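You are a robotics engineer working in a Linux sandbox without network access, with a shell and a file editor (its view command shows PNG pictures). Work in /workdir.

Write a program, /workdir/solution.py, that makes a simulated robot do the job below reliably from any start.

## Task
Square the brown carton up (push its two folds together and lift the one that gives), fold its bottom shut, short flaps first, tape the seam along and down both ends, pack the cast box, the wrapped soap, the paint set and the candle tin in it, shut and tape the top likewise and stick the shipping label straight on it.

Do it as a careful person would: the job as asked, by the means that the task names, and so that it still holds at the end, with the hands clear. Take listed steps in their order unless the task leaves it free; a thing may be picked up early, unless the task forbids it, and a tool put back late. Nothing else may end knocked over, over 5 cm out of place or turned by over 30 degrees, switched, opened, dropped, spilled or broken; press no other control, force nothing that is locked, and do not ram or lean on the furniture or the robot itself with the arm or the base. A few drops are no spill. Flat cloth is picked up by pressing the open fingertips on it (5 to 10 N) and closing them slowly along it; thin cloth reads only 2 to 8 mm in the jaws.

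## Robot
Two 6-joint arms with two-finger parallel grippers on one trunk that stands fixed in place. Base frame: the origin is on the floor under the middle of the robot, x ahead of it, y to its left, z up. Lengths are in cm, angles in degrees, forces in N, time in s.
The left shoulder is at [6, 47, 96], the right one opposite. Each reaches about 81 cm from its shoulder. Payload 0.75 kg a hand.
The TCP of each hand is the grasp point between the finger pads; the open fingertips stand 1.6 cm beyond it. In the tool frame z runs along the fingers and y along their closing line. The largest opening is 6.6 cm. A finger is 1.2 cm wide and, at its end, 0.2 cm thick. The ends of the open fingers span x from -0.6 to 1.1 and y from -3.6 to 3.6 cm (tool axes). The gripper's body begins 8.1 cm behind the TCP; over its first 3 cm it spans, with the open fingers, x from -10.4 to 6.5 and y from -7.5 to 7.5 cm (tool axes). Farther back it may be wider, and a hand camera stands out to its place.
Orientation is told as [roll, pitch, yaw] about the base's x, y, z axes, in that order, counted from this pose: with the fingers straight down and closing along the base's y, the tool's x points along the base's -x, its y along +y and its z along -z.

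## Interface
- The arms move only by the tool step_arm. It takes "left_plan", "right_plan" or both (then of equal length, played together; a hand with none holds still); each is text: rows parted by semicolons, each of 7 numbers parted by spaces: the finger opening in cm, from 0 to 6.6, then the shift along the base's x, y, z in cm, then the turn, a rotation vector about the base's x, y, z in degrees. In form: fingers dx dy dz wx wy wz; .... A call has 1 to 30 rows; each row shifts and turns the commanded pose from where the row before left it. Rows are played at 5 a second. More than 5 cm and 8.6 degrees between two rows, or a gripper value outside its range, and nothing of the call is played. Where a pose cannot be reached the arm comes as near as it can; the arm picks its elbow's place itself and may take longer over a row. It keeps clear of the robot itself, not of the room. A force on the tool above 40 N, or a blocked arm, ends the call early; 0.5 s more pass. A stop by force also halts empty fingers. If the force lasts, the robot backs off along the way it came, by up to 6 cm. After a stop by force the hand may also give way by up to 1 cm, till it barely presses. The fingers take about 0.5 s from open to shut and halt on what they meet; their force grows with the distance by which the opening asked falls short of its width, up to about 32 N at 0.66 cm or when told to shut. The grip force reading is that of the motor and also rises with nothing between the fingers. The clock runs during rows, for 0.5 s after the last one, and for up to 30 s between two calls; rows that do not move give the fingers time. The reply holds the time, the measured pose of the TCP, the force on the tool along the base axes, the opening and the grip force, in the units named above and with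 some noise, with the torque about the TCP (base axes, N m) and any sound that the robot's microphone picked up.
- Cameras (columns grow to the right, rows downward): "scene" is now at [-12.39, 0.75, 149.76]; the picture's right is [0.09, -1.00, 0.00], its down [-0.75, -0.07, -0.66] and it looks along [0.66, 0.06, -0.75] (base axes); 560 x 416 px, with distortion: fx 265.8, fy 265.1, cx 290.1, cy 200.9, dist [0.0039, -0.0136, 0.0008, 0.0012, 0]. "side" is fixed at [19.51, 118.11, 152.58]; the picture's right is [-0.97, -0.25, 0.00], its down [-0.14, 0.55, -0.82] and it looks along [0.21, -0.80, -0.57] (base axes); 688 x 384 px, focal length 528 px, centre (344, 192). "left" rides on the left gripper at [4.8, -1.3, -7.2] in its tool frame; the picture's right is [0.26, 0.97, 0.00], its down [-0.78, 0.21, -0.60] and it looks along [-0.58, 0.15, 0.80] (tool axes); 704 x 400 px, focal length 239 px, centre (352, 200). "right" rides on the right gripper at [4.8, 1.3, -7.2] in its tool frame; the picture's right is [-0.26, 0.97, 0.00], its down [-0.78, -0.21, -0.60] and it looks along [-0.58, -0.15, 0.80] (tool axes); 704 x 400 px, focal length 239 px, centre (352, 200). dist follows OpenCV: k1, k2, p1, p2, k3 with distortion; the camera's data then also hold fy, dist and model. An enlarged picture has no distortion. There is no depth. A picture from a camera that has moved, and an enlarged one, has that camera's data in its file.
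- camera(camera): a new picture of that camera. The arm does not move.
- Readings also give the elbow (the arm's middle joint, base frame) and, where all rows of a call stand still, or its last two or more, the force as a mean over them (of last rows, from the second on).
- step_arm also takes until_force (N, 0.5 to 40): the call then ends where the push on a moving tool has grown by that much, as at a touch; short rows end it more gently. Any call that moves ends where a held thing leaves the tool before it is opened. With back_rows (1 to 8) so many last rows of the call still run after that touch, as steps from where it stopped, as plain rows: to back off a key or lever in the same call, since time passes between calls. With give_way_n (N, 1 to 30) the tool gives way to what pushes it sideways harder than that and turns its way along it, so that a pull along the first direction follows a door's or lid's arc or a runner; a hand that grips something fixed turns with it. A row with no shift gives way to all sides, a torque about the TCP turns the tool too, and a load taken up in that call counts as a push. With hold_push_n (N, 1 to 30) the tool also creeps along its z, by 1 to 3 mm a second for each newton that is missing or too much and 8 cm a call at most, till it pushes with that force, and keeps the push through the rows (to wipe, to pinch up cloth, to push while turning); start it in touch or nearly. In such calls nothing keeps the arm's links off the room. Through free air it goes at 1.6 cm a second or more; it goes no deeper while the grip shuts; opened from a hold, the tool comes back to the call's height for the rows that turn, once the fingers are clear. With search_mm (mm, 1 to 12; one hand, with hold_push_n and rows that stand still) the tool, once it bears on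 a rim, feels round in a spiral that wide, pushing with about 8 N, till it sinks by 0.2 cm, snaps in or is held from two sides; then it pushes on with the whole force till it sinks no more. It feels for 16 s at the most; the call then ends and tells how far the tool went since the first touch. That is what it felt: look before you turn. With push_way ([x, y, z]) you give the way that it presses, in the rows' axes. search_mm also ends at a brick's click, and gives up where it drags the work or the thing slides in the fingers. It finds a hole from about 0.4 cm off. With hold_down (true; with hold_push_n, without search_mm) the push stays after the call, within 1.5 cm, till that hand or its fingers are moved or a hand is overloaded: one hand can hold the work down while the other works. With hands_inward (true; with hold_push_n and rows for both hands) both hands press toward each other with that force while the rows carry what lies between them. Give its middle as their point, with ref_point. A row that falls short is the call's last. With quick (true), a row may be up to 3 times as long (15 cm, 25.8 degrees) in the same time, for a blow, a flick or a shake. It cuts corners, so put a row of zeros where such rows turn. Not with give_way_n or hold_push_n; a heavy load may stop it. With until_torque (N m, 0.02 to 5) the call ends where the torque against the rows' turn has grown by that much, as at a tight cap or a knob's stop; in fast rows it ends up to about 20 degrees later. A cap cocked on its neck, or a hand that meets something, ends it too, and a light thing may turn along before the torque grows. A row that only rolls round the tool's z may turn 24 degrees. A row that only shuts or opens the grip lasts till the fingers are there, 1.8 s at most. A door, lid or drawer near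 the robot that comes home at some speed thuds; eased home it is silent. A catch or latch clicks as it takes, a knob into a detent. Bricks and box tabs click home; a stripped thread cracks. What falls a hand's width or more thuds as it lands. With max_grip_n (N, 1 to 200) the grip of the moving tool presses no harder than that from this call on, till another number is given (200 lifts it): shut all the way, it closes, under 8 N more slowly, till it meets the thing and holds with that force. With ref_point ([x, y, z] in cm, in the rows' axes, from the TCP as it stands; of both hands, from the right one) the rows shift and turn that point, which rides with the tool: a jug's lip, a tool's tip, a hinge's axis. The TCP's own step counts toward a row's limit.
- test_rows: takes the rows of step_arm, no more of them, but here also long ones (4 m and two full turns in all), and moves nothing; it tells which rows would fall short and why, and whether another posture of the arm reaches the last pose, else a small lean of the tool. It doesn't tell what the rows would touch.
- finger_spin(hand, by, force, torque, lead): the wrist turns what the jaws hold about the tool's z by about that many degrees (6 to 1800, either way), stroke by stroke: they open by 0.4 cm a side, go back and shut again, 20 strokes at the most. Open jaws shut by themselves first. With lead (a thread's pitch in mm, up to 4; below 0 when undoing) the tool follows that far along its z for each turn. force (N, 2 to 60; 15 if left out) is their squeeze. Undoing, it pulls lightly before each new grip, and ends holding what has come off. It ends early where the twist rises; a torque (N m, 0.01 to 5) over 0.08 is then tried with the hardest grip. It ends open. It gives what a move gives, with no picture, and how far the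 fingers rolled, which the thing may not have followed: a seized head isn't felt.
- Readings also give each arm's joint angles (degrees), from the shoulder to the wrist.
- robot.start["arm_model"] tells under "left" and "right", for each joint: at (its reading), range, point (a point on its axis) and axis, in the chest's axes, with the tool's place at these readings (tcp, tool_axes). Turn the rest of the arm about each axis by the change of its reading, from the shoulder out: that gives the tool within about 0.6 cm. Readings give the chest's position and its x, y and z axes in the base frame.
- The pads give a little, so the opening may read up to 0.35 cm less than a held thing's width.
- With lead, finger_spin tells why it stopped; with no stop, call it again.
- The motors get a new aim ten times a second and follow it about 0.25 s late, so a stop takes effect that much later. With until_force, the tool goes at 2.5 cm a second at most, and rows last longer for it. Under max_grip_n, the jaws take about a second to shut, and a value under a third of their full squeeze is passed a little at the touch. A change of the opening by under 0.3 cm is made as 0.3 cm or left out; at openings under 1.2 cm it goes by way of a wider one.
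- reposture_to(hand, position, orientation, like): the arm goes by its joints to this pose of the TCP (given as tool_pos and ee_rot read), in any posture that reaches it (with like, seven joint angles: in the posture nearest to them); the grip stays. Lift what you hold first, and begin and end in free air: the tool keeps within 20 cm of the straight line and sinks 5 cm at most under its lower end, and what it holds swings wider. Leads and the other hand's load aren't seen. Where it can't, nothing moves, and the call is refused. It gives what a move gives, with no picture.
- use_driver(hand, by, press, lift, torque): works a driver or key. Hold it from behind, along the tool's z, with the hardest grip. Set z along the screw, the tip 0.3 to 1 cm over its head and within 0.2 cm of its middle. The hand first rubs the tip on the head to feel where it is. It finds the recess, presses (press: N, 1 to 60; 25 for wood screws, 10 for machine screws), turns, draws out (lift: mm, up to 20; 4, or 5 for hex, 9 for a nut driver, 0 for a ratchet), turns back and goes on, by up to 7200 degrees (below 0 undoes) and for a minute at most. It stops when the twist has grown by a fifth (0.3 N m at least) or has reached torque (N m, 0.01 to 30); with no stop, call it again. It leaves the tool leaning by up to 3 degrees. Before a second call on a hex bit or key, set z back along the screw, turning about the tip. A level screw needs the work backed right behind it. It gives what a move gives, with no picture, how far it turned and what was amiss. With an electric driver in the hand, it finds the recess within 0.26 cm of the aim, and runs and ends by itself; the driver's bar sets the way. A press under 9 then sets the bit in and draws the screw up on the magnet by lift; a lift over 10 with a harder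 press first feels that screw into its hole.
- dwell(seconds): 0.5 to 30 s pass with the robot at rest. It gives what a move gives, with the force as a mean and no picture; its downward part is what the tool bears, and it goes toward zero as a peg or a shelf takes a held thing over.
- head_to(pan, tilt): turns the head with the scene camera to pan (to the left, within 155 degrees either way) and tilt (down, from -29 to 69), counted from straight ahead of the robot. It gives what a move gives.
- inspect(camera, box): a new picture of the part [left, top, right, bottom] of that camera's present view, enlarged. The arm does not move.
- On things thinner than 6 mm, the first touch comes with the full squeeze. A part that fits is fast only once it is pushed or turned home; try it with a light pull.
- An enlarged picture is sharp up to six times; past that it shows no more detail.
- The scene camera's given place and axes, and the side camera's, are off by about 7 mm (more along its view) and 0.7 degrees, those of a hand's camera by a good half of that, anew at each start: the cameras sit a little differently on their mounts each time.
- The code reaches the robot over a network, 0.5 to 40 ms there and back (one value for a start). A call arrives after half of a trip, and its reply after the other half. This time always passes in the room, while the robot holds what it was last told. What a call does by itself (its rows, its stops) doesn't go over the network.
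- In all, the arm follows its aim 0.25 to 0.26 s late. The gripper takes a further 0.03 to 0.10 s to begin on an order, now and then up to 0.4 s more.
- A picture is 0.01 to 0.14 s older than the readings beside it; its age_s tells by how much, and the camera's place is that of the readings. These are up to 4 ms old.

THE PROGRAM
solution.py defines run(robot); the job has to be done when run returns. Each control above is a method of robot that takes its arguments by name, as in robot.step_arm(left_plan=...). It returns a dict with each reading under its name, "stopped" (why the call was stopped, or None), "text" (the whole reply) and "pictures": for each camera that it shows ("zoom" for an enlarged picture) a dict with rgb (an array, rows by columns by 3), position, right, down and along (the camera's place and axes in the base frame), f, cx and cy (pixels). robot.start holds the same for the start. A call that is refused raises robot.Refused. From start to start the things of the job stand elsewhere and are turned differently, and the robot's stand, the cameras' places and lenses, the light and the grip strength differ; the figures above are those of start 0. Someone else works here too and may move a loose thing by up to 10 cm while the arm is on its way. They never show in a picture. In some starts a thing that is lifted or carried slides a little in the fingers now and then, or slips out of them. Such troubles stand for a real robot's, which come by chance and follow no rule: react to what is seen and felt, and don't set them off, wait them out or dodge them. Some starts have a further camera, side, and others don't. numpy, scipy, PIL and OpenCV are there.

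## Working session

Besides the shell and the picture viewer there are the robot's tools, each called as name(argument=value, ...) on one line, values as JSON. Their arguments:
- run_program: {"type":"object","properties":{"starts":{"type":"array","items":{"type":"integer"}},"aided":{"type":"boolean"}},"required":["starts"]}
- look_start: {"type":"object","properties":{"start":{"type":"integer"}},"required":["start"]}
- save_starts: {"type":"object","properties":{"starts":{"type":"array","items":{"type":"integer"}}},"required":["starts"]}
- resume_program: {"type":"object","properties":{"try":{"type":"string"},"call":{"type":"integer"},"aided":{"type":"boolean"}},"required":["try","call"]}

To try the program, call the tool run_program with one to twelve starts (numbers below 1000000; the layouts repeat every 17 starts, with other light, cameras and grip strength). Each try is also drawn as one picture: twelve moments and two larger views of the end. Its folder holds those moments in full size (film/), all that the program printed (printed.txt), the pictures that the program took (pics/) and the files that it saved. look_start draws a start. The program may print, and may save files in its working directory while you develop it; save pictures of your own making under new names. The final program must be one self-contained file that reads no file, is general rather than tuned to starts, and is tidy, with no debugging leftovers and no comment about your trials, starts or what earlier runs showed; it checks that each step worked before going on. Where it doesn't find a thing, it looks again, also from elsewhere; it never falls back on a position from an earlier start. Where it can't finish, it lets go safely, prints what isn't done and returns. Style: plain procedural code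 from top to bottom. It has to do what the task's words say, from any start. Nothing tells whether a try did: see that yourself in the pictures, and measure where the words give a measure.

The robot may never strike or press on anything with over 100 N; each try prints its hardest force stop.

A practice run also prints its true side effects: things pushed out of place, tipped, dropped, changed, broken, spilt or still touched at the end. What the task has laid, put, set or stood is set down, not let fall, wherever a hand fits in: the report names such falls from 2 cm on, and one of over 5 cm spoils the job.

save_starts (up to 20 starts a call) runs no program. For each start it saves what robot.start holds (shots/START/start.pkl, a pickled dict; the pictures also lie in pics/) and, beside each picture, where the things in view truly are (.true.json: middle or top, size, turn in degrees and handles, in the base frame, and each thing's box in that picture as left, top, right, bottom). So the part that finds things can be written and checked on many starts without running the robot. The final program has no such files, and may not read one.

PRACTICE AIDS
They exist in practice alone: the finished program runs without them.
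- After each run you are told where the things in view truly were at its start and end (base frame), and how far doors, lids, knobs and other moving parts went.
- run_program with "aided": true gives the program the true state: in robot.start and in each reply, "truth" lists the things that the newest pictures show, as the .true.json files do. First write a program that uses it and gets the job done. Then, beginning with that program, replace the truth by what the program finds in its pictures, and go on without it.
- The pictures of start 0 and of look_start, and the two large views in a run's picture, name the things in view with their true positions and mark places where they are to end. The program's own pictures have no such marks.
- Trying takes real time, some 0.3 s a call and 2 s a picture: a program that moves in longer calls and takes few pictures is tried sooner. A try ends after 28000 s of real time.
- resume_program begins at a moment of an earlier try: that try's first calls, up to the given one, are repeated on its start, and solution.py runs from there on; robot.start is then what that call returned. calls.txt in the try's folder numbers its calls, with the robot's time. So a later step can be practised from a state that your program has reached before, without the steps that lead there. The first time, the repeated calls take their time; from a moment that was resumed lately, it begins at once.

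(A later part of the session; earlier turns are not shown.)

```bash
cd /workdir; cat dev/src/00*.py dev/src/10_base.py dev/src/20_camera.py 2>/dev/null
```

```text
"""Squares, closes, tapes, packs and labels a carton with two arms and the head camera."""
from types import SimpleNamespace

import cv2
import numpy as np
from scipy.optimize import least_squares
from scipy.spatial.transform import Rotation

HANDS = ("left", "right")
SIDE = {"left": 1, "right": -1}
UP = np.array([0.0, 0.0, 1.0])
TABLE = 74.0
OPEN = 6.6

S = SimpleNamespace()  # all that the program has been told or has found out


class Trouble(Exception):
    """A step that cannot be finished."""


class Snag(Trouble):
    """The tape gun has caught on something."""


# ---------------------------------------------------------------- geometry
def turn(vector):
    return Rotation.from_rotvec(np.radians(vector)).as_matrix()


def turn_of(R):
    return np.degrees(Rotation.from_matrix(R).as_rotvec())


def cos_sin(angle):
    return np.cos(np.radians(angle)), np.sin(np.radians(angle))


def rx(angle):
    c, s = cos_sin(angle)
    return np.array([[1, 0, 0], [0, c, -s], [0, s, c]])


def ry(angle):
    c, s = cos_sin(angle)
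    return np.array([[c, 0, s], [0, 1, 0], [-s, 0, c]])


def rz(angle):
    c, s = cos_sin(angle)
    return np.array([[c, -s, 0], [s, c, 0], [0, 0, 1]])


def wrap(angle, period=360):
    return (angle + period / 2) % period - period / 2


def spot(place, u, v, z):
    """The point at height z, u along and v across a place (x, y, heading)."""
    return np.array([place[0], place[1], 0]) + rz(place[2]) @ (u, v, z)


def lean(heading, dip, roll=0):
    """Hand axes: fingers toward a heading, dip degrees under level; at roll 0 the hand camera is below."""
    return rz(heading) @ ry(dip + 90) @ rz(roll)


def shifted(pose, by):
    return pose[0] + np.asarray(by, float), pose[1]


def raised(poses, cm):
    return {h: shifted(pose, cm * UP) for h, pose in poses.items()}


def backed(pose, cm):
    return shifted(pose, -cm * pose[1][:, 2])


# ---------------------------------------------------------------- the arms (a pose is fingertip, hand axes)
SHOULDER = {"left": np.array([6.0, 47, 96]), "right": np.array([6.0, -47, 96])}
UPPER_ARM, FOREARM = np.array([5.955, 0, 30.0]), 30.0
TCP_TO_TIP = np.array([0.25, 0, 1.6])
WRIST_TO_TIP = TCP_TO_TIP + (0, 0, 19.98)
LOWEST = np.array([-175, -104, 0, -175, 10, -175])
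HIGHEST = np.array([175, 70, 166, 175, 126, 175])
PLAY = np.array([0.2, 0.82, 0.5, 0, 0, 0])  # how far each joint trails its aim
PARKED = {h: (np.array([27, 56 * SIDE[h], 104.0]), lean(0, 90)) for h in HANDS}


def forward(h, q):
    s = -SIDE[h]
    R = rz(s * q[0]) @ ry(q[1])
    elbow = SHOULDER[h] + R @ UPPER_ARM
    R = R @ ry(q[2])
    wrist = elbow + R[:, 2] * FOREARM
    R = R @ rz(s * q[3]) @ ry(q[4]) @ rz(s * q[5])
    return wrist + R @ WRIST_TO_TIP, R


def inverse(h, pose):
    """Joint angles for a pose; one that is too far gives the stretched arm."""
    s, upper = -SIDE[h], np.linalg.norm(UPPER_ARM)
    w = pose[0] - pose[1] @ WRIST_TO_TIP - SHOULDER[h]
    bend = np.arccos(np.clip((w @ w - upper**2 - FOREARM**2) / (2 * upper * FOREARM), -1, 1))
    slant = np.arctan2(UPPER_ARM[0], UPPER_ARM[2])
    rise = np.arctan2(np.hypot(w[0], w[1]), w[2]) - np.arctan2(FOREARM * np.sin(bend), upper + FOREARM * np.cos(bend))
    q1, q2, q3 = np.degrees([np.arctan2(w[1], w[0]), rise - slant, bend + slant])
    M = (rz(q1) @ ry(q2 + q3)).T @ pose[1]
    q4, q5, q6 = np.degrees([np.arctan2(M[1, 2], M[0, 2]), np.arccos(np.clip(M[2, 2], -1, 1)),
                             np.arctan2(M[2, 1], -M[2, 0])])
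    return np.array([s * q1, q2, q3, s * q4, q5, s * q6])


def reach(h, pose):
    """Degrees that the joint nearest to its end has left in a pose; a cm that is left to stretch counts as four."""
    q = inverse(h, pose) - S.zero[h]
    stretch = np.linalg.norm(pose[0] - pose[1] @ WRIST_TO_TIP - SHOULDER[h])
    return min((q - LOWEST).min(), (HIGHEST - q).min(), 4 * (60.1 - stretch))


def read_joints(h):
    roll, pitch, yaw = S.reply[h + "_ee_rot"]
    R = rz(yaw) @ ry(pitch) @ rx(roll) @ ry(180)
    return inverse(h, (np.array(S.reply[h + "_tool_pos"]) + R @ TCP_TO_TIP, R))


def where(h):
    return forward(h, read_joints(h) + S.zero[h])


def opening(h):
    return S.reply[h + "_width"]


def behind(h):
    """From the commanded fingertip to the true one."""
    return where(h)[0] - S.goal[h][0]


def ask(control, **arguments):
    reply = getattr(S.robot, control)(**arguments)
    if "left_tool_pos" in reply:
        S.reply = {name: value for name, value in reply.items() if name != "pictures"}
    S.heard += "".join(line for line in reply["text"].splitlines() if line.startswith("heard"))
    return reply


def anchor(h):
    """Count the next rows from where the hand has come to rest."""
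    S.goal[h] = where(h)
    S.aim[h] = forward(h, read_joints(h) + S.lag[h])


def rows_for(h, path):
    rows, q = [], inverse(h, S.goal[h])
    for pose in path:
        before, q = q, inverse(h, pose)
        S.lag[h] = np.clip(S.lag[h] + np.clip(8 * (q - before), -PLAY, PLAY), -PLAY, PLAY)
        (p0, R0), (p1, R1) = S.aim[h], forward(h, q - S.zero[h] + S.lag[h])
        step = (p1 - R1 @ TCP_TO_TIP) - (p0 - R0 @ TCP_TO_TIP)
        rows.append(" ".join("%.3f" % v for v in (S.width[h], *step, *turn_of(R1 @ R0.T))))
        S.goal[h], S.aim[h] = pose, (p1, R1)
    return "; ".join(rows)


def play(paths, **options):
    """Play one pose a row for each hand; tells whether all rows ran."""
    count = max(len(path) for path in paths.values())
    paths = {h: path + [path[-1]] * (count - len(path)) for h, path in paths.items()}
    for part in np.array_split(np.arange(count), -(-count // 30)):
        plans = {h + "_plan": rows_for(h, [paths[h][i] for i in part]) for h in paths}
        reply = ask("step_arm", **plans, **options)
        if reply["stopped"] or "out of reach" in reply["text"]:
            for h in paths:
                S.lag[h] = np.zeros(6)
                anchor(h)
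            return False
    return True


def press(left=None, right=None, cm=0.8, degrees=5, **options):
    """Straight lines through poses, counted from the last command, so that a push is kept."""
    stops = {h: [v] if isinstance(v, tuple) else v for h, v in zip(HANDS, (left, right)) if v is not None}
    last, paths = {h: S.goal[h] for h in stops}, {h: [] for h in stops}
    for i in range(max(len(v) for v in stops.values())):
        ahead = {h: v[min(i, len(v) - 1)] for h, v in stops.items()}
        legs = {h: (ahead[h][0] - last[h][0], turn_of(ahead[h][1] @ last[h][1].T)) for h in stops}
        count = int(max(max(np.linalg.norm(d) / cm, np.linalg.norm(w) / degrees) for d, w in legs.values()) + 0.99)
        for h, (d, w) in legs.items():
            paths[h] += [(last[h][0] + d * t, turn(w * t) @ last[h][1]) for t in np.linspace(0, 1, max(count, 1) + 1)[1:]]
        last = ahead
    return play(paths, **options)


def move(left=None, right=None, cm=2.5, **options):
    """Straight lines through free air."""
    for h, stops in zip(HANDS, (left, right)):
        if stops is not None:
            anchor(h)
    return press(left, right, cm=cm, degrees=6, **options)


def arrive(**poses):
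    """Move to poses and correct what is left."""
    for _ in range(3):
        move(**poses, cm=1.5)
        if max(np.linalg.norm(where(h)[0] - pose[0]) for h, pose in poses.items()) < 0.45:
            return True
    return False


def lift(cm, *hands):
    return press(**{h: shifted(S.goal[h], cm * UP) for h in hands}, cm=2)


def back_off(ways):
    return move(**{h: shifted(where(h), way) for h, way in ways.items()})


def jaws(force=200, **widths):
    S.width.update(widths)
    return play({h: [S.goal[h]] * 2 for h in widths}, max_grip_n=force)


def per_hand(steps):
    """A list of {hand: pose} as {hand: list of poses}."""
    return {h: [step[h] for step in steps] for h in steps[0]}


# ---------------------------------------------------------------- keeping clear
def grid(xs, ys, zs):
    return np.array([(x, y, z) for x in xs for y in ys for z in zs], float)


HAND_BODY = np.vstack([grid((-2, 2), (-7.5, -4, 0, 4, 7.5), (-8.6, -11)), grid((4, 6.5), (-2, 2), (-9.7, -13)),
                       grid((-6.5, -9, -11.5), (-2.2, 2.2), (-11, -15)), grid((-3, 3), (-3, 3), (-16, -21, -25))])
ROOM = {"table": ((40, 0, 0), 200, 200, TABLE), "deck": ((-12.5, 0, 0), 30, 62, 83.0),
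        "mast": ((-22, 0, 0), 5, 5, 150.0)}  # each a block: place, half length, half width, top


def hand_points(pose, width, load=()):
    fingers = [(x * (0.4 + 0.33 * d), y * (width / 2 + 0.2 + 0.3 * d), -d)
               for d in (0, 2.5, 5, 7.5) for x in (-1, 1) for y in (-1, 1)]
    return pose[0] + np.vstack([fingers, HAND_BODY, *load]) @ pose[1].T


def clearance(points, blocks):
    gaps = [99.0]
    for place, half_length, half_width, top in blocks:
        local = np.abs((points - spot(place, 0, 0, 0)) @ rz(place[2]))
        gaps.append(np.max([local[:, 0] - half_length, local[:, 1] - half_width, points[:, 2] - top], axis=0).min())
    return min(gaps)


def apart(a, b):
    return np.linalg.norm(a[:, None] - b[None], axis=2).min()


def joint_path(h, poses):
    path = []
    for a, b in zip(poses, poses[1:]):
        qa, qb = inverse(h, a), inverse(h, b)
        fine = [forward(h, qa + (qb - qa) * t) for t in np.linspace(0, 1, 13)]
        size = max(max(np.linalg.norm(p[0] - o[0]) / 3.6, np.linalg.norm(turn_of(p[1] @ o[1].T)) / 7)
                   for o, p in zip(fine, fine[1:]))
        count = int(max(12 * size, np.abs(qb - qa).max() / 9)) + 1
        path += [forward(h, qa + (qb - qa) * t) for t in np.linspace(0, 1, count + 1)[1:]]
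    return path


def route(h, goal, others):
    """The first of some ways to a pose that keeps clear of all things and of the other hand's points."""
    def room(pose):
        points = hand_points(pose, max(S.width[h], opening(h)), S.load[h])
        return min(clearance(points, S.blocks.values()), apart(points, others) - 2.5)

    start, best = where(h), (-99, None)
    enough = min(2.5, room(start) - 0.3, room(goal) - 0.3)
    out = np.array([-0.4, SIDE[h], 0.6])
    detours = [(0 * UP, 0 * UP)] + [(a * d, b * d) for d in (5 * UP, 10 * UP, 8 * out, 16 * UP, 15 * out)
                                    for a, b in ((1, 0), (0, 1), (1, 1))]
    for middle in ([], [PARKED[h]]):
        for first, last in detours:
            poses = [start] + [shifted(start, first)] * bool(first.any()) + middle
            poses += [shifted(goal, last)] * bool(last.any()) + [goal]
            if all(reach(h, pose) > 8 for pose in poses[1:-1]):
                path = joint_path(h, poses)
                gap = min(room(pose) for pose in path)
                if gap >= enough:
                    return path
                best = max(best, (gap, path), key=lambda pair: pair[0])
    if best[0] < min(0, enough - 1):
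        raise Trouble("the %s hand finds no free way" % h)
    return best[1]


def travel(**goals):
    """Bring the hands to poses by free ways, together where they cannot meet."""
    def points(h, pose):
        return hand_points(pose, S.width[h], S.load[h])

    paths = {}
    for h, other in (HANDS, HANDS[::-1]):
        if h in goals:
            anchor(h)
            paths[h] = route(h, goals[h], points(other, goals.get(other) or where(other)))
    turns = [paths]
    if len(paths) == 2:
        count = max(len(path) for path in paths.values())
        both = {h: path + [path[-1]] * (count - len(path)) for h, path in paths.items()}
        if min(apart(points("left", a), points("right", b)) for a, b in zip(*both.values())) < 4:
            turns = [{"right": route("right", PARKED["right"], points("left", where("left")))},
                     {"left": paths["left"]}, {"right": joint_path("right", [PARKED["right"], goals["right"]])}]
    for part in turns:
        if not play(part):
            return False
    return True


def park(*hands):
    return travel(**{h: PARKED[h] for h in hands or HANDS if h not in S.busy})


def put_back(h):
    """Set what a hand holds down where it was taken."""
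    hold, height = S.taken_from[h]
    travel(**{h: shifted(hold, height * UP)})
    press(**{h: hold}, cm=1.6)
    jaws(**{h: OPEN})
    S.load[h] = []
    move(**{h: shifted(hold, 9 * UP)})


# ---------------------------------------------------------------- the head camera
def corrected(picture, error=None):
    """The picture with its camera's place and axes as they truly are."""
    error = S.camera_error if error is None else error
    axes = turn(error[3:]) @ np.column_stack([picture["right"], picture["down"], picture["along"]])
    return dict(picture, eye=picture["position"] + error[:3], axes=axes)


def project(picture, points):
    local = (np.atleast_2d(points) - picture["eye"]) @ picture["axes"]
    return local[:, :2] / local[:, 2:] * picture["f"] + (picture["cx"], picture["cy"])


def on_level(picture, pixels, z):
    flat = (np.atleast_2d(pixels) - (picture["cx"], picture["cy"])) / picture["f"]
    rays = np.column_stack([flat, np.ones(len(flat))]) @ picture["axes"].T
    return picture["eye"] + rays * ((z - picture["eye"][2]) / rays[:, 2:])


def zoom(point, radius):
    """An enlarged picture that shows radius cm above and below a point."""
    view = corrected(S.view)
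    rows, columns = S.view_size
    u, v = project(view, point)[0]
    high = min(view["f"] * radius / ((point - view["eye"]) @ view["axes"][:, 2]), rows / 2 - 1)
    wide = high * columns / rows
    u, v = np.clip(u, wide, columns - wide), np.clip(v, high, rows - high)
    box = [int(u - wide), int(v - high), int(u + wide), int(v + high)]
    return corrected(ask("inspect", camera="scene", box=box)["pictures"]["zoom"])


def aim_head(pan, tilt):
    ask("head_to", pan=pan, tilt=tilt)
    picture = ask("camera", camera="scene")["pictures"]["scene"]
    S.view_size = picture["rgb"].shape[:2]
    S.view = {name: value for name, value in picture.items() if name != "rgb"}


def begin(robot):
    S.robot, S.heard, S.places, S.taken, S.busy = robot, "", {}, set(), set()
    S.flaps = dict(hinge=BOTTOM_UP, short=0, left=0, right=0)
    S.reply = {name: value for name, value in robot.start.items() if name != "pictures"}
    S.zero, S.lag = ({h: np.zeros(6) for h in HANDS} for _ in range(2))
    S.goal, S.aim, S.taken_from, S.doubts = {}, {}, {}, []
    S.width, S.load = {h: OPEN for h in HANDS}, {h: [] for h in HANDS}
    S.camera_error, S.table_tone = np.zeros(6), np.array([-0.08, -0.18, 5.25])
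    S.blocks = dict(ROOM, unknown=((40, 0, 0), 200, 200, TABLE + 8), behind=((83, 0, 0), 20, 100, 125.0))
    for h in HANDS:
        anchor(h)
    aim_head(0, 42)
```

```bash
cd /workdir; cat dev/src/40_see.py
```

```text
# ---------------------------------------------------------------- finding things
COLOURS = {  # logarithms of red to green, blue to green and brightness, each against those of the table top
    "table": [(0, 0, 0), (-0.02, -0.05, -0.4), (-0.03, -0.08, -0.8)],
    "white": [(0.09, 0.15, 0.3), (0.05, 0.13, 0.05), (0.11, 0.04, -0.3)],
    "pink": [(0.13, 0.22, 0.05), (0.27, 0.2, 0.1), (0.43, 0.17, -0.4)],
    "yellow": [(0.12, -0.39, 0.2), (0.06, -0.25, 0.05), (0.23, -0.69, -0.6)],
    "green": [(-0.27, -0.24, -0.5), (-0.2, -0.15, -0.1)],
    "brown": [(0.34, -0.17, 0), (0.16, -0.15, 0), (0.33, -0.24, -0.6), (0.35, -0.25, -1.2)],
    "orange": [(0.43, -0.48, -0.6), (0.38, -0.45, -0.1), (0.65, -0.4, -0.5)],
    "red": [(0.85, 0, -0.9), (1.05, 0, -0.7), (0.7, 0.05, -0.5)],
    "dark": [(0.08, 0.08, -1.0), (0.07, 0.17, -0.7), (0.12, 0.1, -1.6), (0.22, -0.15, -2.0)]}
MISTAKEN = {"pink": "white", "yellow": "brown", "orange": "yellow", "brown": "orange"}  # what glare makes of a colour


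def cuboid(length, width, bottom, top, u=0, v=0):
    return grid((u - length / 2, u + length / 2), (v - width / 2, v + width / 2), (bottom, top))


def drum(radius, bottom, top, u=0, v=0):
    return np.array([(u + radius * np.cos(a), v + radius * np.sin(a), z)
                     for a in np.arange(24) * np.pi / 12 for z in (bottom, top)])


GOODS = {"wrapped soap": (7.8, 5.2, 2.6), "paint set": (9.2, 3.4, 3.2), "cast box": (8.4, 5.4, 3.0),
         "candle tin": (5.4, 5.4, 3.7)}
SHAPES = {  # a shape is a list of convex parts, each with its colour
    name: [(colour, cuboid(*GOODS[name][:2], z, TABLE + GOODS[name][2])) for z in (TABLE, TABLE + GOODS[name][2])]
    for name, colour in (("wrapped soap", "pink"), ("paint set", "yellow"), ("cast box", "white"))}
SHAPES["candle tin"] = [("white", drum(2.25, 77.7, 77.7)), ("green", drum(2.7, TABLE, 77.7))]
SHAPES["feeder"] = [("white", cuboid(11.4, 7.6, 81.5, 81.5, u=-2.6)), ("dark", cuboid(11.6, 11.8, TABLE, 81.4))]
SHAPES["tape gun"] = [("red", drum(3.7, 79.5, 79.5, 3.8, 0.75)), ("orange", drum(5.45, 74.4, 79.3, 3.8, 0.75)),
                      ("red", cuboid(13, 2.1, 75.3, 78.5, -8.8, -1.72))]
FOOTPRINTS = {name: [(0, 0, *size)] for name, size in GOODS.items()}  # u, v, length, width, height
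FOOTPRINTS["feeder"] = [(0, 0, 12, 11.8, 7.5), (-6, 0, 4.6, 7.6, 7.5)]
FOOTPRINTS["tape gun"] = [(3.8, 0.75, 10.4, 10.4, 5.8), (-8.8, -1.72, 13, 2.4, 4.6), (11.5, -3.5, 7.6, 5.6, 5.6)]
CUBE = cuboid(6, 6, -3, 3)


def view(point, radius):
    """An enlarged picture with its colours named; what the robot itself hides has no name."""
    picture = zoom(np.array(point, float), radius)
    image = np.log(cv2.GaussianBlur(picture["rgb"].astype(np.float32), (0, 0), 1) + 8)
    tones = np.dstack([image[..., 0] - image[..., 1], image[..., 2] - image[..., 1], image[..., 1]])
    greenish = tones[(tones[..., 1] < -0.08) & (tones[..., 2] > 4.4)]
    if len(greenish) > 1000:
        greenish = greenish[greenish[:, 0] < np.percentile(greenish[:, 0], 10) + 0.05]
        if np.median(greenish[:, 0]) < 0.03:
            S.table_tone = np.median(greenish, axis=0)
    names, samples = zip(*[(i, tone) for i, kind in enumerate(COLOURS.values()) for tone in kind])
    weights = np.float32([1, 1, 0.22])
    gaps = [((tones - np.float32(S.table_tone + tone)) * weights) ** 2 @ ONES for tone in samples]
    picture["colours"] = np.array(names, np.uint8)[np.argmin(gaps, axis=0)]
    picture["bare"] = cv2.morphologyEx(np.uint8(picture["colours"] == 0) & (tones[..., 2] > S.table_tone[2] - 0.6),
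                                       cv2.MORPH_OPEN, np.ones((5, 5)))
    picture["slopes"] = slopes(picture)
    hide(picture, grid((-5, 17.9), (-65, 65), (83,)))
    for h in HANDS:
        points = hand_points(where(h), opening(h))
        forearm = np.vstack([backed(where(h), 21)[0] + CUBE, S.reply[h + "_elbow"] + CUBE])
        for part in (points[:16][0::2], points[:16][1::2], points[16:], forearm):
            hide(picture, part)
    return picture


def outline(picture, points):
    return cv2.convexHull(np.float32(project(picture, points)))[:, 0]


def hide(picture, points):
    cv2.fillConvexPoly(picture["colours"], np.int32(outline(picture, points)), 255)


def placed(points, place):
    return points @ rz(place[2]).T + (place[0], place[1], 0)


def pixels_at(picture, points, places):
    """Where points of a shape appear for each of many places: two tables, of columns and of rows."""
    u, v, z = points.T
    terms = np.column_stack([*cos_sin(places[:, 2]), places[:, :2], np.ones(len(places))]).astype(np.float32)
    local = [terms @ np.float32([a[0] * u + a[1] * v, a[1] * u - a[0] * v, a[0] + 0 * u, a[1] + 0 * u,
                                 a[2] * z - a @ picture["eye"]]) for a in picture["axes"].T]
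    return [local[i] / local[2] * np.float32(picture["f"]) + np.float32(picture[c]) for i, c in enumerate(("cx", "cy"))]


def inner_points(picture, shape, place):
    """For each part, points in it that no earlier part of another colour covers."""
    parts = []
    for i, (colour, corners) in enumerate(shape):
        points = np.random.default_rng(0).dirichlet(np.full(len(corners), 1.2 / len(corners)), 80) @ corners
        points += 0.06 * (corners.mean(axis=0) - points)
        for other, cover in shape[:i]:
            if other != colour:
                points = points[depth_in(picture, placed(cover, place), placed(points, place)) < 0]
        parts.append((colour, points))
    return parts


def rim_points(picture, shape, place):
    """Points just inside and just outside a brown shape's outline."""
    points, ways = edge_points(picture, shape, place, inner=False)
    points, ways = placed(points[::3], place), ways[::3]
    pixels, scale = project(picture, points), picture["f"] / np.linalg.norm(points[0] - picture["eye"])
    parts = []
    for colour, side in (("brown", -1), (None, 1)):
        rim = np.vstack([on_level(picture, pixels + ways * scale * side * cm, points[:, 2:]) for cm in (0.5, 1.6)])
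        depth = np.max([depth_in(picture, placed(corners, place), rim) for _, corners in shape], axis=0)
        parts.append((colour, (rim[-side * depth > 0.4 * scale] - spot(place, 0, 0, 0)) @ rz(place[2])))
    return parts


def depth_in(picture, corners, points):
    """How many pixels deep points appear inside the outline of a part."""
    hull = outline(picture, corners)
    return np.array([cv2.pointPolygonTest(hull, tuple(pixel), True) for pixel in project(picture, points)])


def colour_fit(picture, parts, places):
    """For each place, the share of a shape's points with the right colour; hidden ones count a little."""
    shares = []
    for colour, points in parts:
        seen = cv2.remap(picture["colours"], *pixels_at(picture, points, places), cv2.INTER_NEAREST, borderValue=255)
        worth = np.full(256, 0.4, np.float32)
        worth[:len(COLOURS)] = [name != "brown" if colour is None else (name == colour) + 0.5 * (name == MISTAKEN.get(colour))
                                for name in COLOURS]
        shares.append(worth[seen].mean(axis=1))
    return np.mean(shares, axis=0)


def edge_points(picture, shape, place, inner=True):
    """Points along the outlines of a shape's parts, with the way across the outline in the picture."""
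    points, ways = [], []
    for i, (_, corners) in enumerate(shape):
        pixels = project(picture, placed(corners, place))
        hull = cv2.convexHull(np.float32(pixels), returnPoints=False)[:, 0]
        for a, b in zip(hull, np.roll(hull, -1)):
            along = pixels[b] - pixels[a]
            count = int(np.linalg.norm(along) / 5) + 1
            line = np.linspace(corners[a], corners[b], 2 * count + 1)[1::2]
            for _, other in [] if inner else shape[:i] + shape[i + 1:]:
                line = line[depth_in(picture, placed(other, place), placed(line, place)) < 1] if len(line) else line
            points += list(line)
            ways += [np.array([along[1], -along[0]]) / (np.linalg.norm(along) + 1e-6)] * len(line)
    return np.array(points), np.float32(ways)


def edge_fit(picture, points, ways, places):
    """For each place, how sharply the picture changes across these outline points."""
    pixels = pixels_at(picture, points, places)
    right, down = (cv2.remap(slope, *pixels, cv2.INTER_LINEAR) for slope in picture["slopes"])
    slope = right * ways[:, :1] + down * ways[:, 1:]
    tint = slope - (slope @ ONES)[..., None] / 3
    shown = cv2.remap(picture["colours"], *pixels, cv2.INTER_NEAREST, borderValue=255) != 255
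    return np.where(shown, np.tanh(4 * np.sqrt(slope**2 @ ONES) + 12 * np.sqrt(tint**2 @ ONES)), 0.2).mean(axis=1)


def around(place, cm, step, degrees, turn_step):
    shifts, turns = np.arange(-cm, cm + 0.001, step), np.arange(-degrees, degrees + 0.001, turn_step)
    return np.stack(np.meshgrid(shifts, shifts, turns), axis=-1).reshape(-1, 3) + place


def best_of(places, fit):
    return places[np.argmax(np.concatenate([fit(part) for part in np.array_split(places, len(places) // 4000 + 1)]))]


def locate(picture, shape, near, cm, degrees):
    """The place, within so many cm and degrees of one, at which a shape fits the picture, and how well (0 to 1)."""
    place, inner = np.array(near, float), shape[0][0] != "brown"
    size = np.ptp(np.vstack([corners for _, corners in shape])[:, :2], axis=0).max()
    samples, stride = (inner_points, 12) if inner else (rim_points, 5)
    for span in ((cm, max(1, cm / 14), degrees, min(stride, degrees / 2) + 1e-6), (1.5, 0.5, min(stride, degrees), stride / 4)):
        parts = samples(picture, shape, place)
        place = best_of(around(place, *span), lambda places: colour_fit(picture, parts, places))
    twist = min(70 / size, degrees / 2)
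    for step, count in ((0.2, 5), (0.06, 3)):
        points, ways = edge_points(picture, shape, place, inner)
        place = best_of(around(place, step * count, step, step * count * twist, step * twist + 1e-6),
                        lambda places: edge_fit(picture, points, ways, places) + 0.5 * colour_fit(picture, parts, places))
    return place, colour_fit(picture, samples(picture, shape, place), place[None])[0]


def look_over_table():
    """Find the near edge of the table and the foot of the leaflet's board."""
    picture = view((50, -8, TABLE), 36)
    xs = np.arange(20, 90, 0.5)
    ys = np.arange(-50, 30, 0.5)
    pixels = pixels_at(picture, grid((0,), ys, (TABLE,)), grid(xs, (0,), (0,)))
    bare = cv2.remap(picture["bare"], *pixels, cv2.INTER_NEAREST).mean(axis=1)
    board = np.isin(cv2.remap(picture["colours"], *pixels, cv2.INTER_NEAREST), (1, 2))
    edge = xs[np.argmax(bare > 0.08)]
    row = np.argmax((board.mean(axis=1) > 0.3) & (xs > edge + 30) | (xs == xs[-1]))
    foot, middle = xs[row] - 1, np.median(ys[board[row:row + 4].any(axis=0)]) if board[row].any() else 0
    for i, top in enumerate((80, 86, 92, 101)):
        S.blocks["leaflet", i] = ((foot + 20 + 3.8 * i, middle, 0), 20, 25, top)
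    S.table_x = (edge if edge > 24 else 18, foot)
    log('table', S.table_x, middle, D.truth.get('leaflet', {}).get('centre'))  #dev


def note(name, place):
    S.places[name] = place
    for i, (u, v, length, width, height) in enumerate(FOOTPRINTS[name]):
        S.blocks[name, i] = ((*spot(place, u, v, 0)[:2], place[2]), length / 2, width / 2, TABLE + height)


def forget(name):
    S.places.pop(name, None)
    S.blocks = {key: block for key, block in S.blocks.items() if key[0] != name}


LYING = {"feeder": (1, 0, 60), "tape gun": (-1, 30, 60), "paint set": (-1, 0, 90), "candle tin": (1, 0, 0),
         "wrapped soap": (1, 0, 90), "cast box": (1, 0, 90)}  # side of the table, usual heading and its range


def survey(side):
    """Find all that lies on one side of the table; tells what is missing."""
    middle, missing = np.mean(S.table_x), []
    picture = view((middle + 1, 30 * side - 6, TABLE + 2), 27)
    table = cv2.convexHull(cv2.findNonZero(picture["bare"]))
    for name, (on_side, heading, degrees) in LYING.items():
        if on_side == side and name not in S.taken:
            if name == "cast box":
                picture["colours"][cv2.fillConvexPoly(0 * picture["bare"], table, 1) == 0] = 255
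                hide(picture, grid((S.table_x[1], 95), (-60, 60), (TABLE,)))
            place, fit = locate(picture, SHAPES[name], (middle, 30 * side - 6, heading), 30, degrees)
            log('  saw', name, place, round(float(fit), 2), true_error(name, place))  #dev
            if fit < 0.55:
                missing.append(name)
                continue
            note(name, place)
            for _, corners in SHAPES[name]:
                hide(picture, placed(corners, place))
    return missing


def survey_again(side):
    """Survey a side, and where something is missing once more with the hands parked."""
    missing = survey(side)
    if missing:
        park()
        missing = survey(side)
    if set(missing) - set(S.places):
        raise Trouble("I do not find the " + ", ".join(missing))


def look_again(name):
    """Find a thing anew, first near its last place."""
    before = S.places[name]
    for cm, degrees in ((2, 8), (12, 40)):
        picture = view(spot(before, 0, 0, TABLE + 2), cm + (7 if name in GOODS else 15))
        place, fit = locate(picture, SHAPES[name], before, cm, min(degrees, LYING[name][2]))
        log('  again', name, place, true_error(name, place), '%.2f' % fit)  #dev
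        if fit > 0.6:
            note(name, place)
            return
    park()
    survey_again(LYING[name][0])


def come_to(name, poses_at):
    """Bring a hand to a pose at a thing and look again from there, as it may have been moved meanwhile."""
    for _ in range(3):
        before = S.places[name]
        travel(**poses_at(before))
        look_again(name)
        if not moved(S.places[name], before):
            return
```

```bash
cd /workdir; cat dev/src/50_plan.py dev/src/70_flaps.py dev/src/80_tape.py
```

```text
# ---------------------------------------------------------------- choosing where to work
def slack(steps, least=-99, **widths):
    """The least room (cm) that hands in these steps, each {hand: pose}, leave to things and to the ends of reach."""
    blocks, room = [block for key, block in S.blocks.items() if key not in ("table", "carton")], 99
    for step in steps:
        for h, pose in step.items():
            room = min(room, reach(h, pose) / 4)
            if room > least:
                room = min(room, clearance(hand_points(pose, widths.get(h, OPEN), S.load[h]), blocks))
            if room <= least:
                return room
    return room


def floor_room(points, places):
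    """The least room (cm) around points of the carton in these places."""
    blocks = [block for key, block in S.blocks.items() if key not in ("table", "carton", "deck")]
    points = np.vstack([placed(points, place) for place in places])
    high = points[points[:, 2] > TABLE + 2]
    return min(clearance(points, blocks), clearance(high, [ROOM["deck"]]) - 1 if len(high) else 99)


def sheet(length, width, zs, v=0):
    return grid(np.linspace(-length / 2, length / 2, 9), v + np.linspace(-width / 2, width / 2, int(width / 2.6) + 2), zs)


def choose(options, room_of, enough=2.0):
    """Of (cost, option) pairs the cheapest one with enough room, or else a cheap one with much."""
    best, best_worth = None, -99
    for cost, option in sorted(options, key=lambda pair: pair[0]):
        if enough - cost <= best_worth:
            break
        worth = min(room_of(option, best_worth + cost), enough) - cost
        if worth > best_worth:
            best, best_worth, room = option, worth, worth + cost
    log('  chose', best, 'room %.1f' % room)  #dev
    return best, room


def least_of(least, *rooms):
    """The least value of some functions, but no more of them called than it takes to fall under a bound."""
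    room = 99
    for measure in rooms:
        room = min(room, measure())
        if room <= least:
            break
    return room


def places_near(place, headings):
    """Places all over the middle of the table, with a cost for the way there."""
    spots = grid(np.arange(S.table_x[0] + 9, min(S.table_x[1] - 8, 52), 1.5), np.arange(-24, 14, 1.5), headings)
    return [(0.03 * np.hypot(*(p - place)[:2]) + 0.004 * abs(p[2] - place[2]), p) for p in spots]


# ---------------------------------------------------------------- the standing carton
# Its place has u toward the robot and v to the right. Flap angles count inward from upright.
BOTTOM_UP, UPRIGHT = 90.85, 83.4  # heights of the short flaps' hinges
STANDING = sheet(22.6, 15.6, (TABLE + 0.5, TABLE + 9.5))


def carton_shape(angles):
    shape = [("brown", cuboid(22.4, 15.5, TABLE, angles["hinge"] + 0.45))]
    for name, axis, side in (("short", 0, 1), ("short", 0, -1), ("left", 1, -1), ("right", 1, 1)):
        c, s = cos_sin(angles[name])
        if c > 0.3:
            corners = np.array([(side * ((11.15, 7.7)[axis] - r * s), w * (7.4, 11.0)[axis], angles["hinge"] + 0.35 * axis + r * c)
                                for r in (-2, FLAP) for w in (-1, 1)])
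            shape.append(("brown", corners[:, (axis, 1 - axis, 2)]))
    return shape


def carton_block(place):
    corners = np.vstack([corners for _, corners in carton_shape(S.flaps)])
    low, high = corners.min(axis=0), corners.max(axis=0)
    return across(place, (low[1] + high[1]) / 2), 11.3, (high[1] - low[1]) / 2, high[2]


def note_carton(place=None, **flaps):
    S.flaps.update(flaps)
    S.carton = S.carton if place is None else np.array(place, float)
    S.blocks["carton"] = carton_block(S.carton)


def find_carton(cm, degrees):
    place, fit = locate(view(spot(S.carton, 0, 0, TABLE + 9), 17 + cm), carton_shape(S.flaps), S.carton, cm, degrees)
    log('  carton', place, true_carton(place), '%.2f' % fit, flaps())  #dev
    return place, fit


def see_carton(*other_flaps):
    """Look for the carton with the hands out of the way, first where and as it should be."""
    park()
    found = []
    for cm, degrees in ((3, 8), (14, 45), (20, 90)):
        picture = view(spot(S.carton, 0, 0, TABLE + 10), 18 + cm)
        for angles in (S.flaps, *[S.flaps | other for other in other_flaps]):
            found.append((*locate(picture, carton_shape(angles), S.carton, cm, degrees), angles))
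            log('  carton', found[-1][0], true_carton(found[-1][0]), '%.2f' % found[-1][1], *list(angles.values())[1:], flaps())  #dev
        place, fit, angles = max(found, key=lambda one: one[1])
        if fit > 0.88:
            break
    if fit < 0.75:
        raise Trouble("the carton does not stand as it should")
    note_carton(place, **angles)


def moved(a, b):
    return np.hypot(*(a - b)[:2]) > 1.3 or abs(wrap(a[2] - b[2], 180)) > 5


def come_to_carton(poses_at):
    """Bring the hands to poses at the carton and look again from there, as it may have been moved meanwhile."""
    before = S.carton
    travel(**poses_at(before))
    if moved(find_carton(11, 15)[0], before):
        see_carton()
        travel(**poses_at(S.carton))


def pinching(place, up=0):
    """The right hand on the right flap; but a carton that is open at both ends shears, and takes a hand on each short flap."""
    if S.flaps["hinge"] == UPRIGHT or S.flaps["short"] > 80:
        return {"right": (spot(place, 0, HALF_WIDTH, S.flaps["hinge"] + 4.2 + up), lean(place[2] + 180, 90))}
    return {h: (spot(place, s * HALF_LENGTH, 0, BOTTOM_UP + 3 + up), lean(place[2] + 90 * s, 70)) for h, s in SIDE.items()}


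def way_room(place, least):
    """The room for shifting the carton to a place."""
    way = np.linspace(S.carton, place, 6)
    return least_of(least, lambda: place[0] - S.table_x[0] - 7, lambda: floor_room(STANDING, way[2:]) + 0.5,
                    lambda: slack([pinching(p, 1) for p in way[2::3]] + [pinching(place, 6.5)], least))


def shift_carton(place, meanwhile=None):
    """Take the carton to a place: two hands carry it, one slides it."""
    hands = list(pinching(place))
    S.width.update({h: OPEN for h in hands})
    come_to_carton(lambda p: pinching(p, 6.5))
    move(**pinching(S.carton), cm=1.5)
    jaws(force=20, **{h: 0 for h in hands})
    st('pinched', *hands)  #dev
    way = [pinching(p, 1.2 * (len(hands) - 1)) for p in np.linspace(S.carton, place, 9)]
    press(**per_hand(way + [pinching(place)]), cm=1, degrees=4)
    st('shifted', *hands)  #dev
    note_carton(place)
    if meanwhile:
        meanwhile()
    jaws(**{h: 4 for h in hands})
    move(**pinching(place, 6.5), cm=2)
    see_carton()


def place_for(room_of, headings):
    """A place where some work has room and to which the carton can be slid."""
    options = [(0, S.carton)] + [(0.7 + 0.3 * cost, place) for cost, place in places_near(S.carton, headings)]
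    return choose(options, lambda place, least: least_of(least, lambda: room_of(place, least), lambda: way_room(place, least)))[0]


def bring_carton(room_of, headings):
    for _ in range(3):
        place = place_for(room_of, headings)
        if not moved(place, S.carton):
            return
        shift_carton(place)


# ---------------------------------------------------------------- folding the flaps
def at_short_flaps(place, angle, reach_out=3.4):
    """Open hands astride the end walls, the inner fingers on the short flaps."""
    c, s = cos_sin(angle)
    radius = np.interp(angle, (60, 130), (5.5, 4.5))
    return {h: (spot(place, side * (HALF_LENGTH - radius * s + reach_out), 1.5 * side, S.flaps["hinge"] + radius * c),
                lean(place[2] + 90 * side, 76)) for h, side in SIDE.items()}


def over_long_flap(angle):
    """Distance from the seam and height of a fingertip on a long flap."""
    c, s = cos_sin(angle)
    gap = 0.2 + 0.85 * abs(cos_sin(angle - 45)[1])
    return HALF_WIDTH - 6 * s + gap * c, S.flaps["hinge"] + 0.35 + 6 * c + gap * s


def at_long_flap(place, h, angle):
    v, z = over_long_flap(angle)
    return spot(place, 0, -SIDE[h] * v, z), lean(place[2] + 90 * SIDE[h], 45)


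def bracing(place):
    return spot(place, 0, -8.4, UPRIGHT - 1), lean(place[2] + 90, 45)


def holding_seam(place, angle):
    """The left hand at the near end, one finger on the left flap; when that is shut the other is on the right one."""
    v, z = over_long_flap(angle)
    return spot(place, 7.5, 1.6 - v, z), lean(place[2] + 180, 55)


def folding_room(place, least):
    steps = [{h: at_long_flap(place, h, angle) for h in HANDS} for angle in (105, 40, -25)]
    steps += [at_short_flaps(place, angle) for angle in (-20, 130)] + [{"left": holding_seam(place, a)} for a in (20, 105)]
    return slack(steps, least - 0.5) + 0.5


def crease_short_flaps(first):
    """Fold both short flaps in from an angle and pinch them against the end walls, so that they stay down."""
    S.width.update(left=OPEN, right=OPEN)
    come_to_carton(lambda place: raised(at_short_flaps(place, first), 6))
    swept = (move(**at_short_flaps(S.carton, first), cm=1.5)
             and press(**per_hand([at_short_flaps(S.carton, angle) for angle in range(first + 10, 131, 10)]), cm=1.1)
             and max(np.linalg.norm(behind(h)) for h in HANDS) < 1.5)
    st('130')  #dev
    if swept:
        for width, reach_out in ((4.5, 2.6), (2.6, 2.8), (1, 3.0)):
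            S.width.update(left=width, right=width)
            press(**raised(at_short_flaps(S.carton, 130, reach_out), -0.5), cm=0.2, max_grip_n=20)
        ask("dwell", seconds=3)
        st('creased')  #dev
        S.width.update(left=OPEN, right=OPEN)
        press(**raised(at_short_flaps(S.carton, 130, 1.8), -0.3), cm=0.3, max_grip_n=200)
    move(**raised(at_short_flaps(S.carton, 130, 1.8), 14), cm=1.8)
    note_carton(short=95 if swept else 40)
    return swept


def fold_long_flaps():
    """Fold both long flaps and leave the left hand on the seam; tells whether they have come down."""
    def arc(h, first=-25):
        return [at_long_flap(S.carton, h, angle) for angle in (*range(first, 106, 10), 108)]

    def outside(place):
        return {h: shifted(at_long_flap(place, h, min(-25, S.flaps[h] - 20)), rz(place[2]) @ (0, -2.5 * SIDE[h], 1)) for h in HANDS}

    S.width.update(left=OPEN, right=OPEN)
    come_to_carton(outside)
    if S.flaps["hinge"] == UPRIGHT:  # the spread flap is too soft to stand against the other one
        move(left=bracing(S.carton), right=arc("right")[0], cm=1.2)
        press(right=arc("right"), cm=1.1)
        st('right', pos=True)  #dev
        press(left=arc("left", -45), cm=1.1)
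    else:
        move(**{h: arc(h)[0] for h in HANDS}, cm=1.2)
        press(**{h: arc(h) for h in HANDS}, cm=1.1)
    st('long', pos=True)  #dev
    if max(abs(where(h)[0][2] - S.flaps["hinge"] - 0.9) for h in HANDS) > 0.9:
        press(*[[at_long_flap(S.carton, h, angle) for angle in range(90, -1, -15)] for h in HANDS], cm=1.5)
        lift(6, *HANDS)
        note_carton(short=70, left=10, right=10)
        return False
    press(left=[at_long_flap(S.carton, "left", angle) for angle in range(90, -1, -10)], cm=1.3)
    S.width["left"] = 3.2
    move(left=[shifted(S.goal["left"], rz(S.carton[2]) @ (2, -3, 5)), shifted(holding_seam(S.carton, 10), 5 * UP),
               holding_seam(S.carton, 10)])
    press(left=[holding_seam(S.carton, angle) for angle in range(20, 111, 10)], cm=1)
    move(right=shifted(where("right"), rz(S.carton[2]) @ (0, 5, 7)), cm=1.5)
    st('held', 'left', pos=True)  #dev
    if where("left")[0][2] > S.flaps["hinge"] + 1.9:
        back_off({"left": 9 * UP})
        note_carton(left=50, right=50)
        return False
    note_carton(left=90, right=90)
    S.busy = {"left"}
    place, fit = find_carton(2, 6)
    if fit > 0.6:
        note_carton(place)
    return True


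def fold_shut(room_of):
    for first in (-20, -40, -40, -40):
        if max(S.flaps["left"], S.flaps["right"]) < 30:
            bring_carton(room_of, range(145, 176, 5))
        if (S.flaps["short"] > 80 or crease_short_flaps(first)) and fold_long_flaps():
            return
        see_carton({"short": 0}, {"left": 0, "right": 0}, {"left": 50, "right": 50})
    raise Trouble("the flaps do not fold shut")


# ---------------------------------------------------------------- taping
# In the gun's own frame x runs from the handle to the roller and z along the roller. Lifted by its
# handle, the gun swings between the fingers till the handle's end rests on the hand.
ROLLER, GRIP = np.array([14.15, -5.05, 0.1]), np.array([-5.3, -1.72, -1.4])
GUN_IN_HAND = rx(180) @ ry(48)
GUN_UPRIGHT = np.array([[0, -1, 0], [0, 0, 1], [-1, 0, 0]])
GUN = np.vstack([drum(5.45, -2.6, 2.6, 3.8, 0.75)[::3], cuboid(3, 5.5, -2.8, 2.8, 14, -3.6), cuboid(2, 2.2, -1.7, 1.7, -14.4, -1.72)])
HELD_GUN = (GUN - GRIP) @ GUN_IN_HAND.T - TCP_TO_TIP
# The stroke: the roller's u, v and height over the seam, then the gun's forward lean, sideways tilt and swing.
BEFORE_FAR_END = [(-15.5, -0.9, 3, 14, -6, 0), (-14.5, -0.9, -4.9, -6, -6, 0)]
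UP_FAR_END = [(-8.5, -0.9, -4.9, -8, -6, 0), (-8.5, -0.9, 1, -8, -6, 0)]
ONTO_SEAM = [(-10.3, -0.7, 2.3, -4, -10, 0), (-9.5, -0.5, 2.2, 2, -12, 0), (-9.3, -0.5, 0.1, 6, -12, 0), (-4, -0.6, 0.1, 8, -12, 0)]
ALONG_SEAM = [(3, -0.9, 0.1, 10, -12, 0), (10.5, -0.9, 0.1, 10, -12, 0)]
ROUND_NEAR_EDGE = [(11.5, -0.9, 0.1, 12, -12, 0), (12.8, -1.1, 1.2, 40, -8, 1), (13.9, -1.3, 1, 75, 0, 3), (13.9, -1.5, -1.2, 75, 0, 3)]
DOWN_NEAR_END = [(10, -1.5, -1.2, 75, 0, 3), (10, -1.5, -3.8, 71, 0, 3)]
TEAR_OFF = [(14, -1.5, -3, 70, 0, 3), (15, -1, 0.6, 50, 0, 3), (16, -1, 8, 35, 0, 0)]


def with_gun(place, stops, aside=0):
    poses = []
    for u, v, height, forward_lean, tilt, swing in stops:
        axes = rz(place[2] + swing) @ rx(tilt) @ ry(forward_lean) @ GUN_UPRIGHT
        R = axes @ GUN_IN_HAND.T
        poses.append((spot(place, u, v + aside, S.flaps["hinge"] + 0.55 + height) + axes @ (GRIP - ROLLER) + R @ TCP_TO_TIP, R))
    return poses


def pinning(place):
    return spot(place, -3, -5.3, S.flaps["hinge"] + 1.2), lean(place[2] + 90, 45)


def taping_room(place, least):
    far = with_gun(place, BEFORE_FAR_END)
    return least_of(least, lambda: slack([{"left": pinning(place)}] + [{"right": pose} for pose in far], least),
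                    lambda: slack([{"right": pose} for pose in with_gun(place, ALONG_SEAM + DOWN_NEAR_END)], least - 1) + 1,
                    lambda: floor_room(hand_points(far[1], 2, [HELD_GUN]), [(0, 0, 0)]))


def on_gun_handle(place):
    poses = [(spot(place, GRIP[0] + 0.3, GRIP[1], TABLE + 0.45), lean(place[2] + 180 + twist, 90)) for twist in (0, 3, 6, 9)]
    return next((pose for pose in poses if reach("right", pose) > 5), poses[-1])


def take_gun():
    for _ in range(3):
        S.width["right"] = OPEN
        come_to("tape gun", lambda place: {"right": shifted(on_gun_handle(place), 9 * UP)})
        rest = S.places["tape gun"]
        if move(right=shifted(on_gun_handle(rest), 5 * UP)) and move(right=on_gun_handle(rest), cm=1):
            jaws(right=0)
            st('gun', 'right')  #dev
            if 1.6 < opening("right") < 2.8 and lift(22, "right") and opening("right") > 1.6:
                S.load["right"], S.taken_from["right"] = [HELD_GUN], (shifted(on_gun_handle(rest), 0.5 * UP), 22)
                forget("tape gun")
                gun_report('lifted')  #dev
                return rest
        jaws(right=OPEN)
        back_off({"right": 8 * UP})
        park("right")
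    raise Trouble("I cannot take the tape gun")


def stroke(stops, aside=0, cm=0.6):
    """Draw the gun through some stops; tells whether tape was heard coming off the roll."""
    S.heard = ""
    for stop in stops[:-1] * D.fine:  #dev
        press(right=with_gun(S.carton, [stop], aside), cm=cm, degrees=3)  #dev
        gun_report(str(stop))  #dev
    stops = stops[-1:] if D.fine else stops  #dev
    drawn = press(right=with_gun(S.carton, stops, aside), cm=cm, degrees=3)
    gun_report(str(stops[-1]))  #dev
    if not drawn or np.linalg.norm(behind("right")) > 3.2:
        raise Snag
    return "rip" in S.heard


def stick_to_far_end(first):
    """Roll up the far end wall till the tape takes; tells whether it did, and how far aside of the usual line."""
    travel(right=with_gun(S.carton, BEFORE_FAR_END)[0])
    for aside in first + np.array([0, -1, 1, -2, 2]):
        arrive(right=with_gun(S.carton, BEFORE_FAR_END, aside)[1])
        gun_report('pre')  #dev
        if stroke(UP_FAR_END, aside, cm=0.45):
            return True, aside
        press(right=with_gun(S.carton, BEFORE_FAR_END, aside)[0])
    return False, first


def pin_carton():
    S.width["left"] = OPEN
    move(left=[shifted(pinning(S.carton), 4 * UP), shifted(pinning(S.carton), 0.8 * UP)], cm=1.8)
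    press(left=shifted(pinning(S.carton), -1.8 * UP), cm=0.7)
    st('pinned', 'left')  #dev


def tape_seam(aside):
    """With the left hand on the shut flaps, tape from the far end to the near one; tells whether the far end took it."""
    rest, stuck = take_gun(), False
    try:
        stuck, aside = stick_to_far_end(aside)
        stroke(ONTO_SEAM, aside)
        astride = opening("left") < 5
        if astride:
            lift(4, "left")
            S.width["left"] = OPEN
            move(left=(spot(S.carton, 4, -14, S.flaps["hinge"] + 7), lean(S.carton[2] + 110, 42)))
        stroke(ALONG_SEAM, aside, cm=0.9)
        if astride:
            pin_carton()
        stroke(ROUND_NEAR_EDGE, aside)
        stroke(DOWN_NEAR_END, aside, cm=0.4)
        stroke(TEAR_OFF, aside, cm=0.9)
    except Snag:
        log('SNAG')  #dev
        back_off({"right": 10 * UP})
    lift(6, "left")
    S.busy = set()
    park("left")
    put_back("right")
    note("tape gun", rest)
    return stuck


def tape_seen():
    """Which spots along the seam and down the near end differ in colour from the card beside them."""
    top = S.flaps["hinge"] + 0.55
    picture = zoom(spot(S.carton, 2, 0, top - 2), 14)
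    image = np.log(cv2.GaussianBlur(picture["rgb"].astype(np.float32), (0, 0), 1.5) + 4)

    def contrast(u, z):
        middle, beside = (cv2.remap(image, *pixels_at(picture, grid((u,), vs, (z,)), S.carton[None]), cv2.INTER_LINEAR)[0]
                          for vs in (np.linspace(-1.7, 1.7, 20), np.r_[-4.8:-3.2:10j, 3.2:4.8:10j]))
        return np.linalg.norm(np.median(middle, axis=0) - np.median(beside, axis=0))

    log('  tape', np.array([contrast(u, top) for u in np.linspace(-10, 10, 11)]), np.array([contrast(11.3, top - d) for d in (1.5, 2.5, 3.5, 4.5, 5.5)]))  #dev
    return ([contrast(u, top) > 0.25 for u in np.linspace(-10, 10, 15)], [contrast(11.3, top - down) > 0.09 for down in (1.5, 2.5, 3.5)])


def shut_and_tape(room_of):
    """Fold the upper flaps shut and tape them, again where the tape has gaps."""
    far = False
    for aside in (0, -0.6, 0.6):
        if S.flaps["left"] == S.flaps["right"] == 90:
            S.width["left"] = OPEN
            come_to_carton(lambda place: {"left": shifted(pinning(place), 7 * UP)})
            pin_carton()
            S.busy = {"left"}
        else:
            fold_shut(room_of)
        far = tape_seam(aside) or far
        see_carton({"left": 50}, {"right": 50}, {"left": 50, "right": 50})
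        along, down = tape_seen()
        far_wall_shot()  #dev
        if S.flaps["left"] == S.flaps["right"] == 90 and far and all(along + down):
            return
    if min(S.flaps["left"], S.flaps["right"]) < 90:
        raise Trouble("the tape does not hold the flaps")
    S.doubts.append("the tape may have gaps")
```

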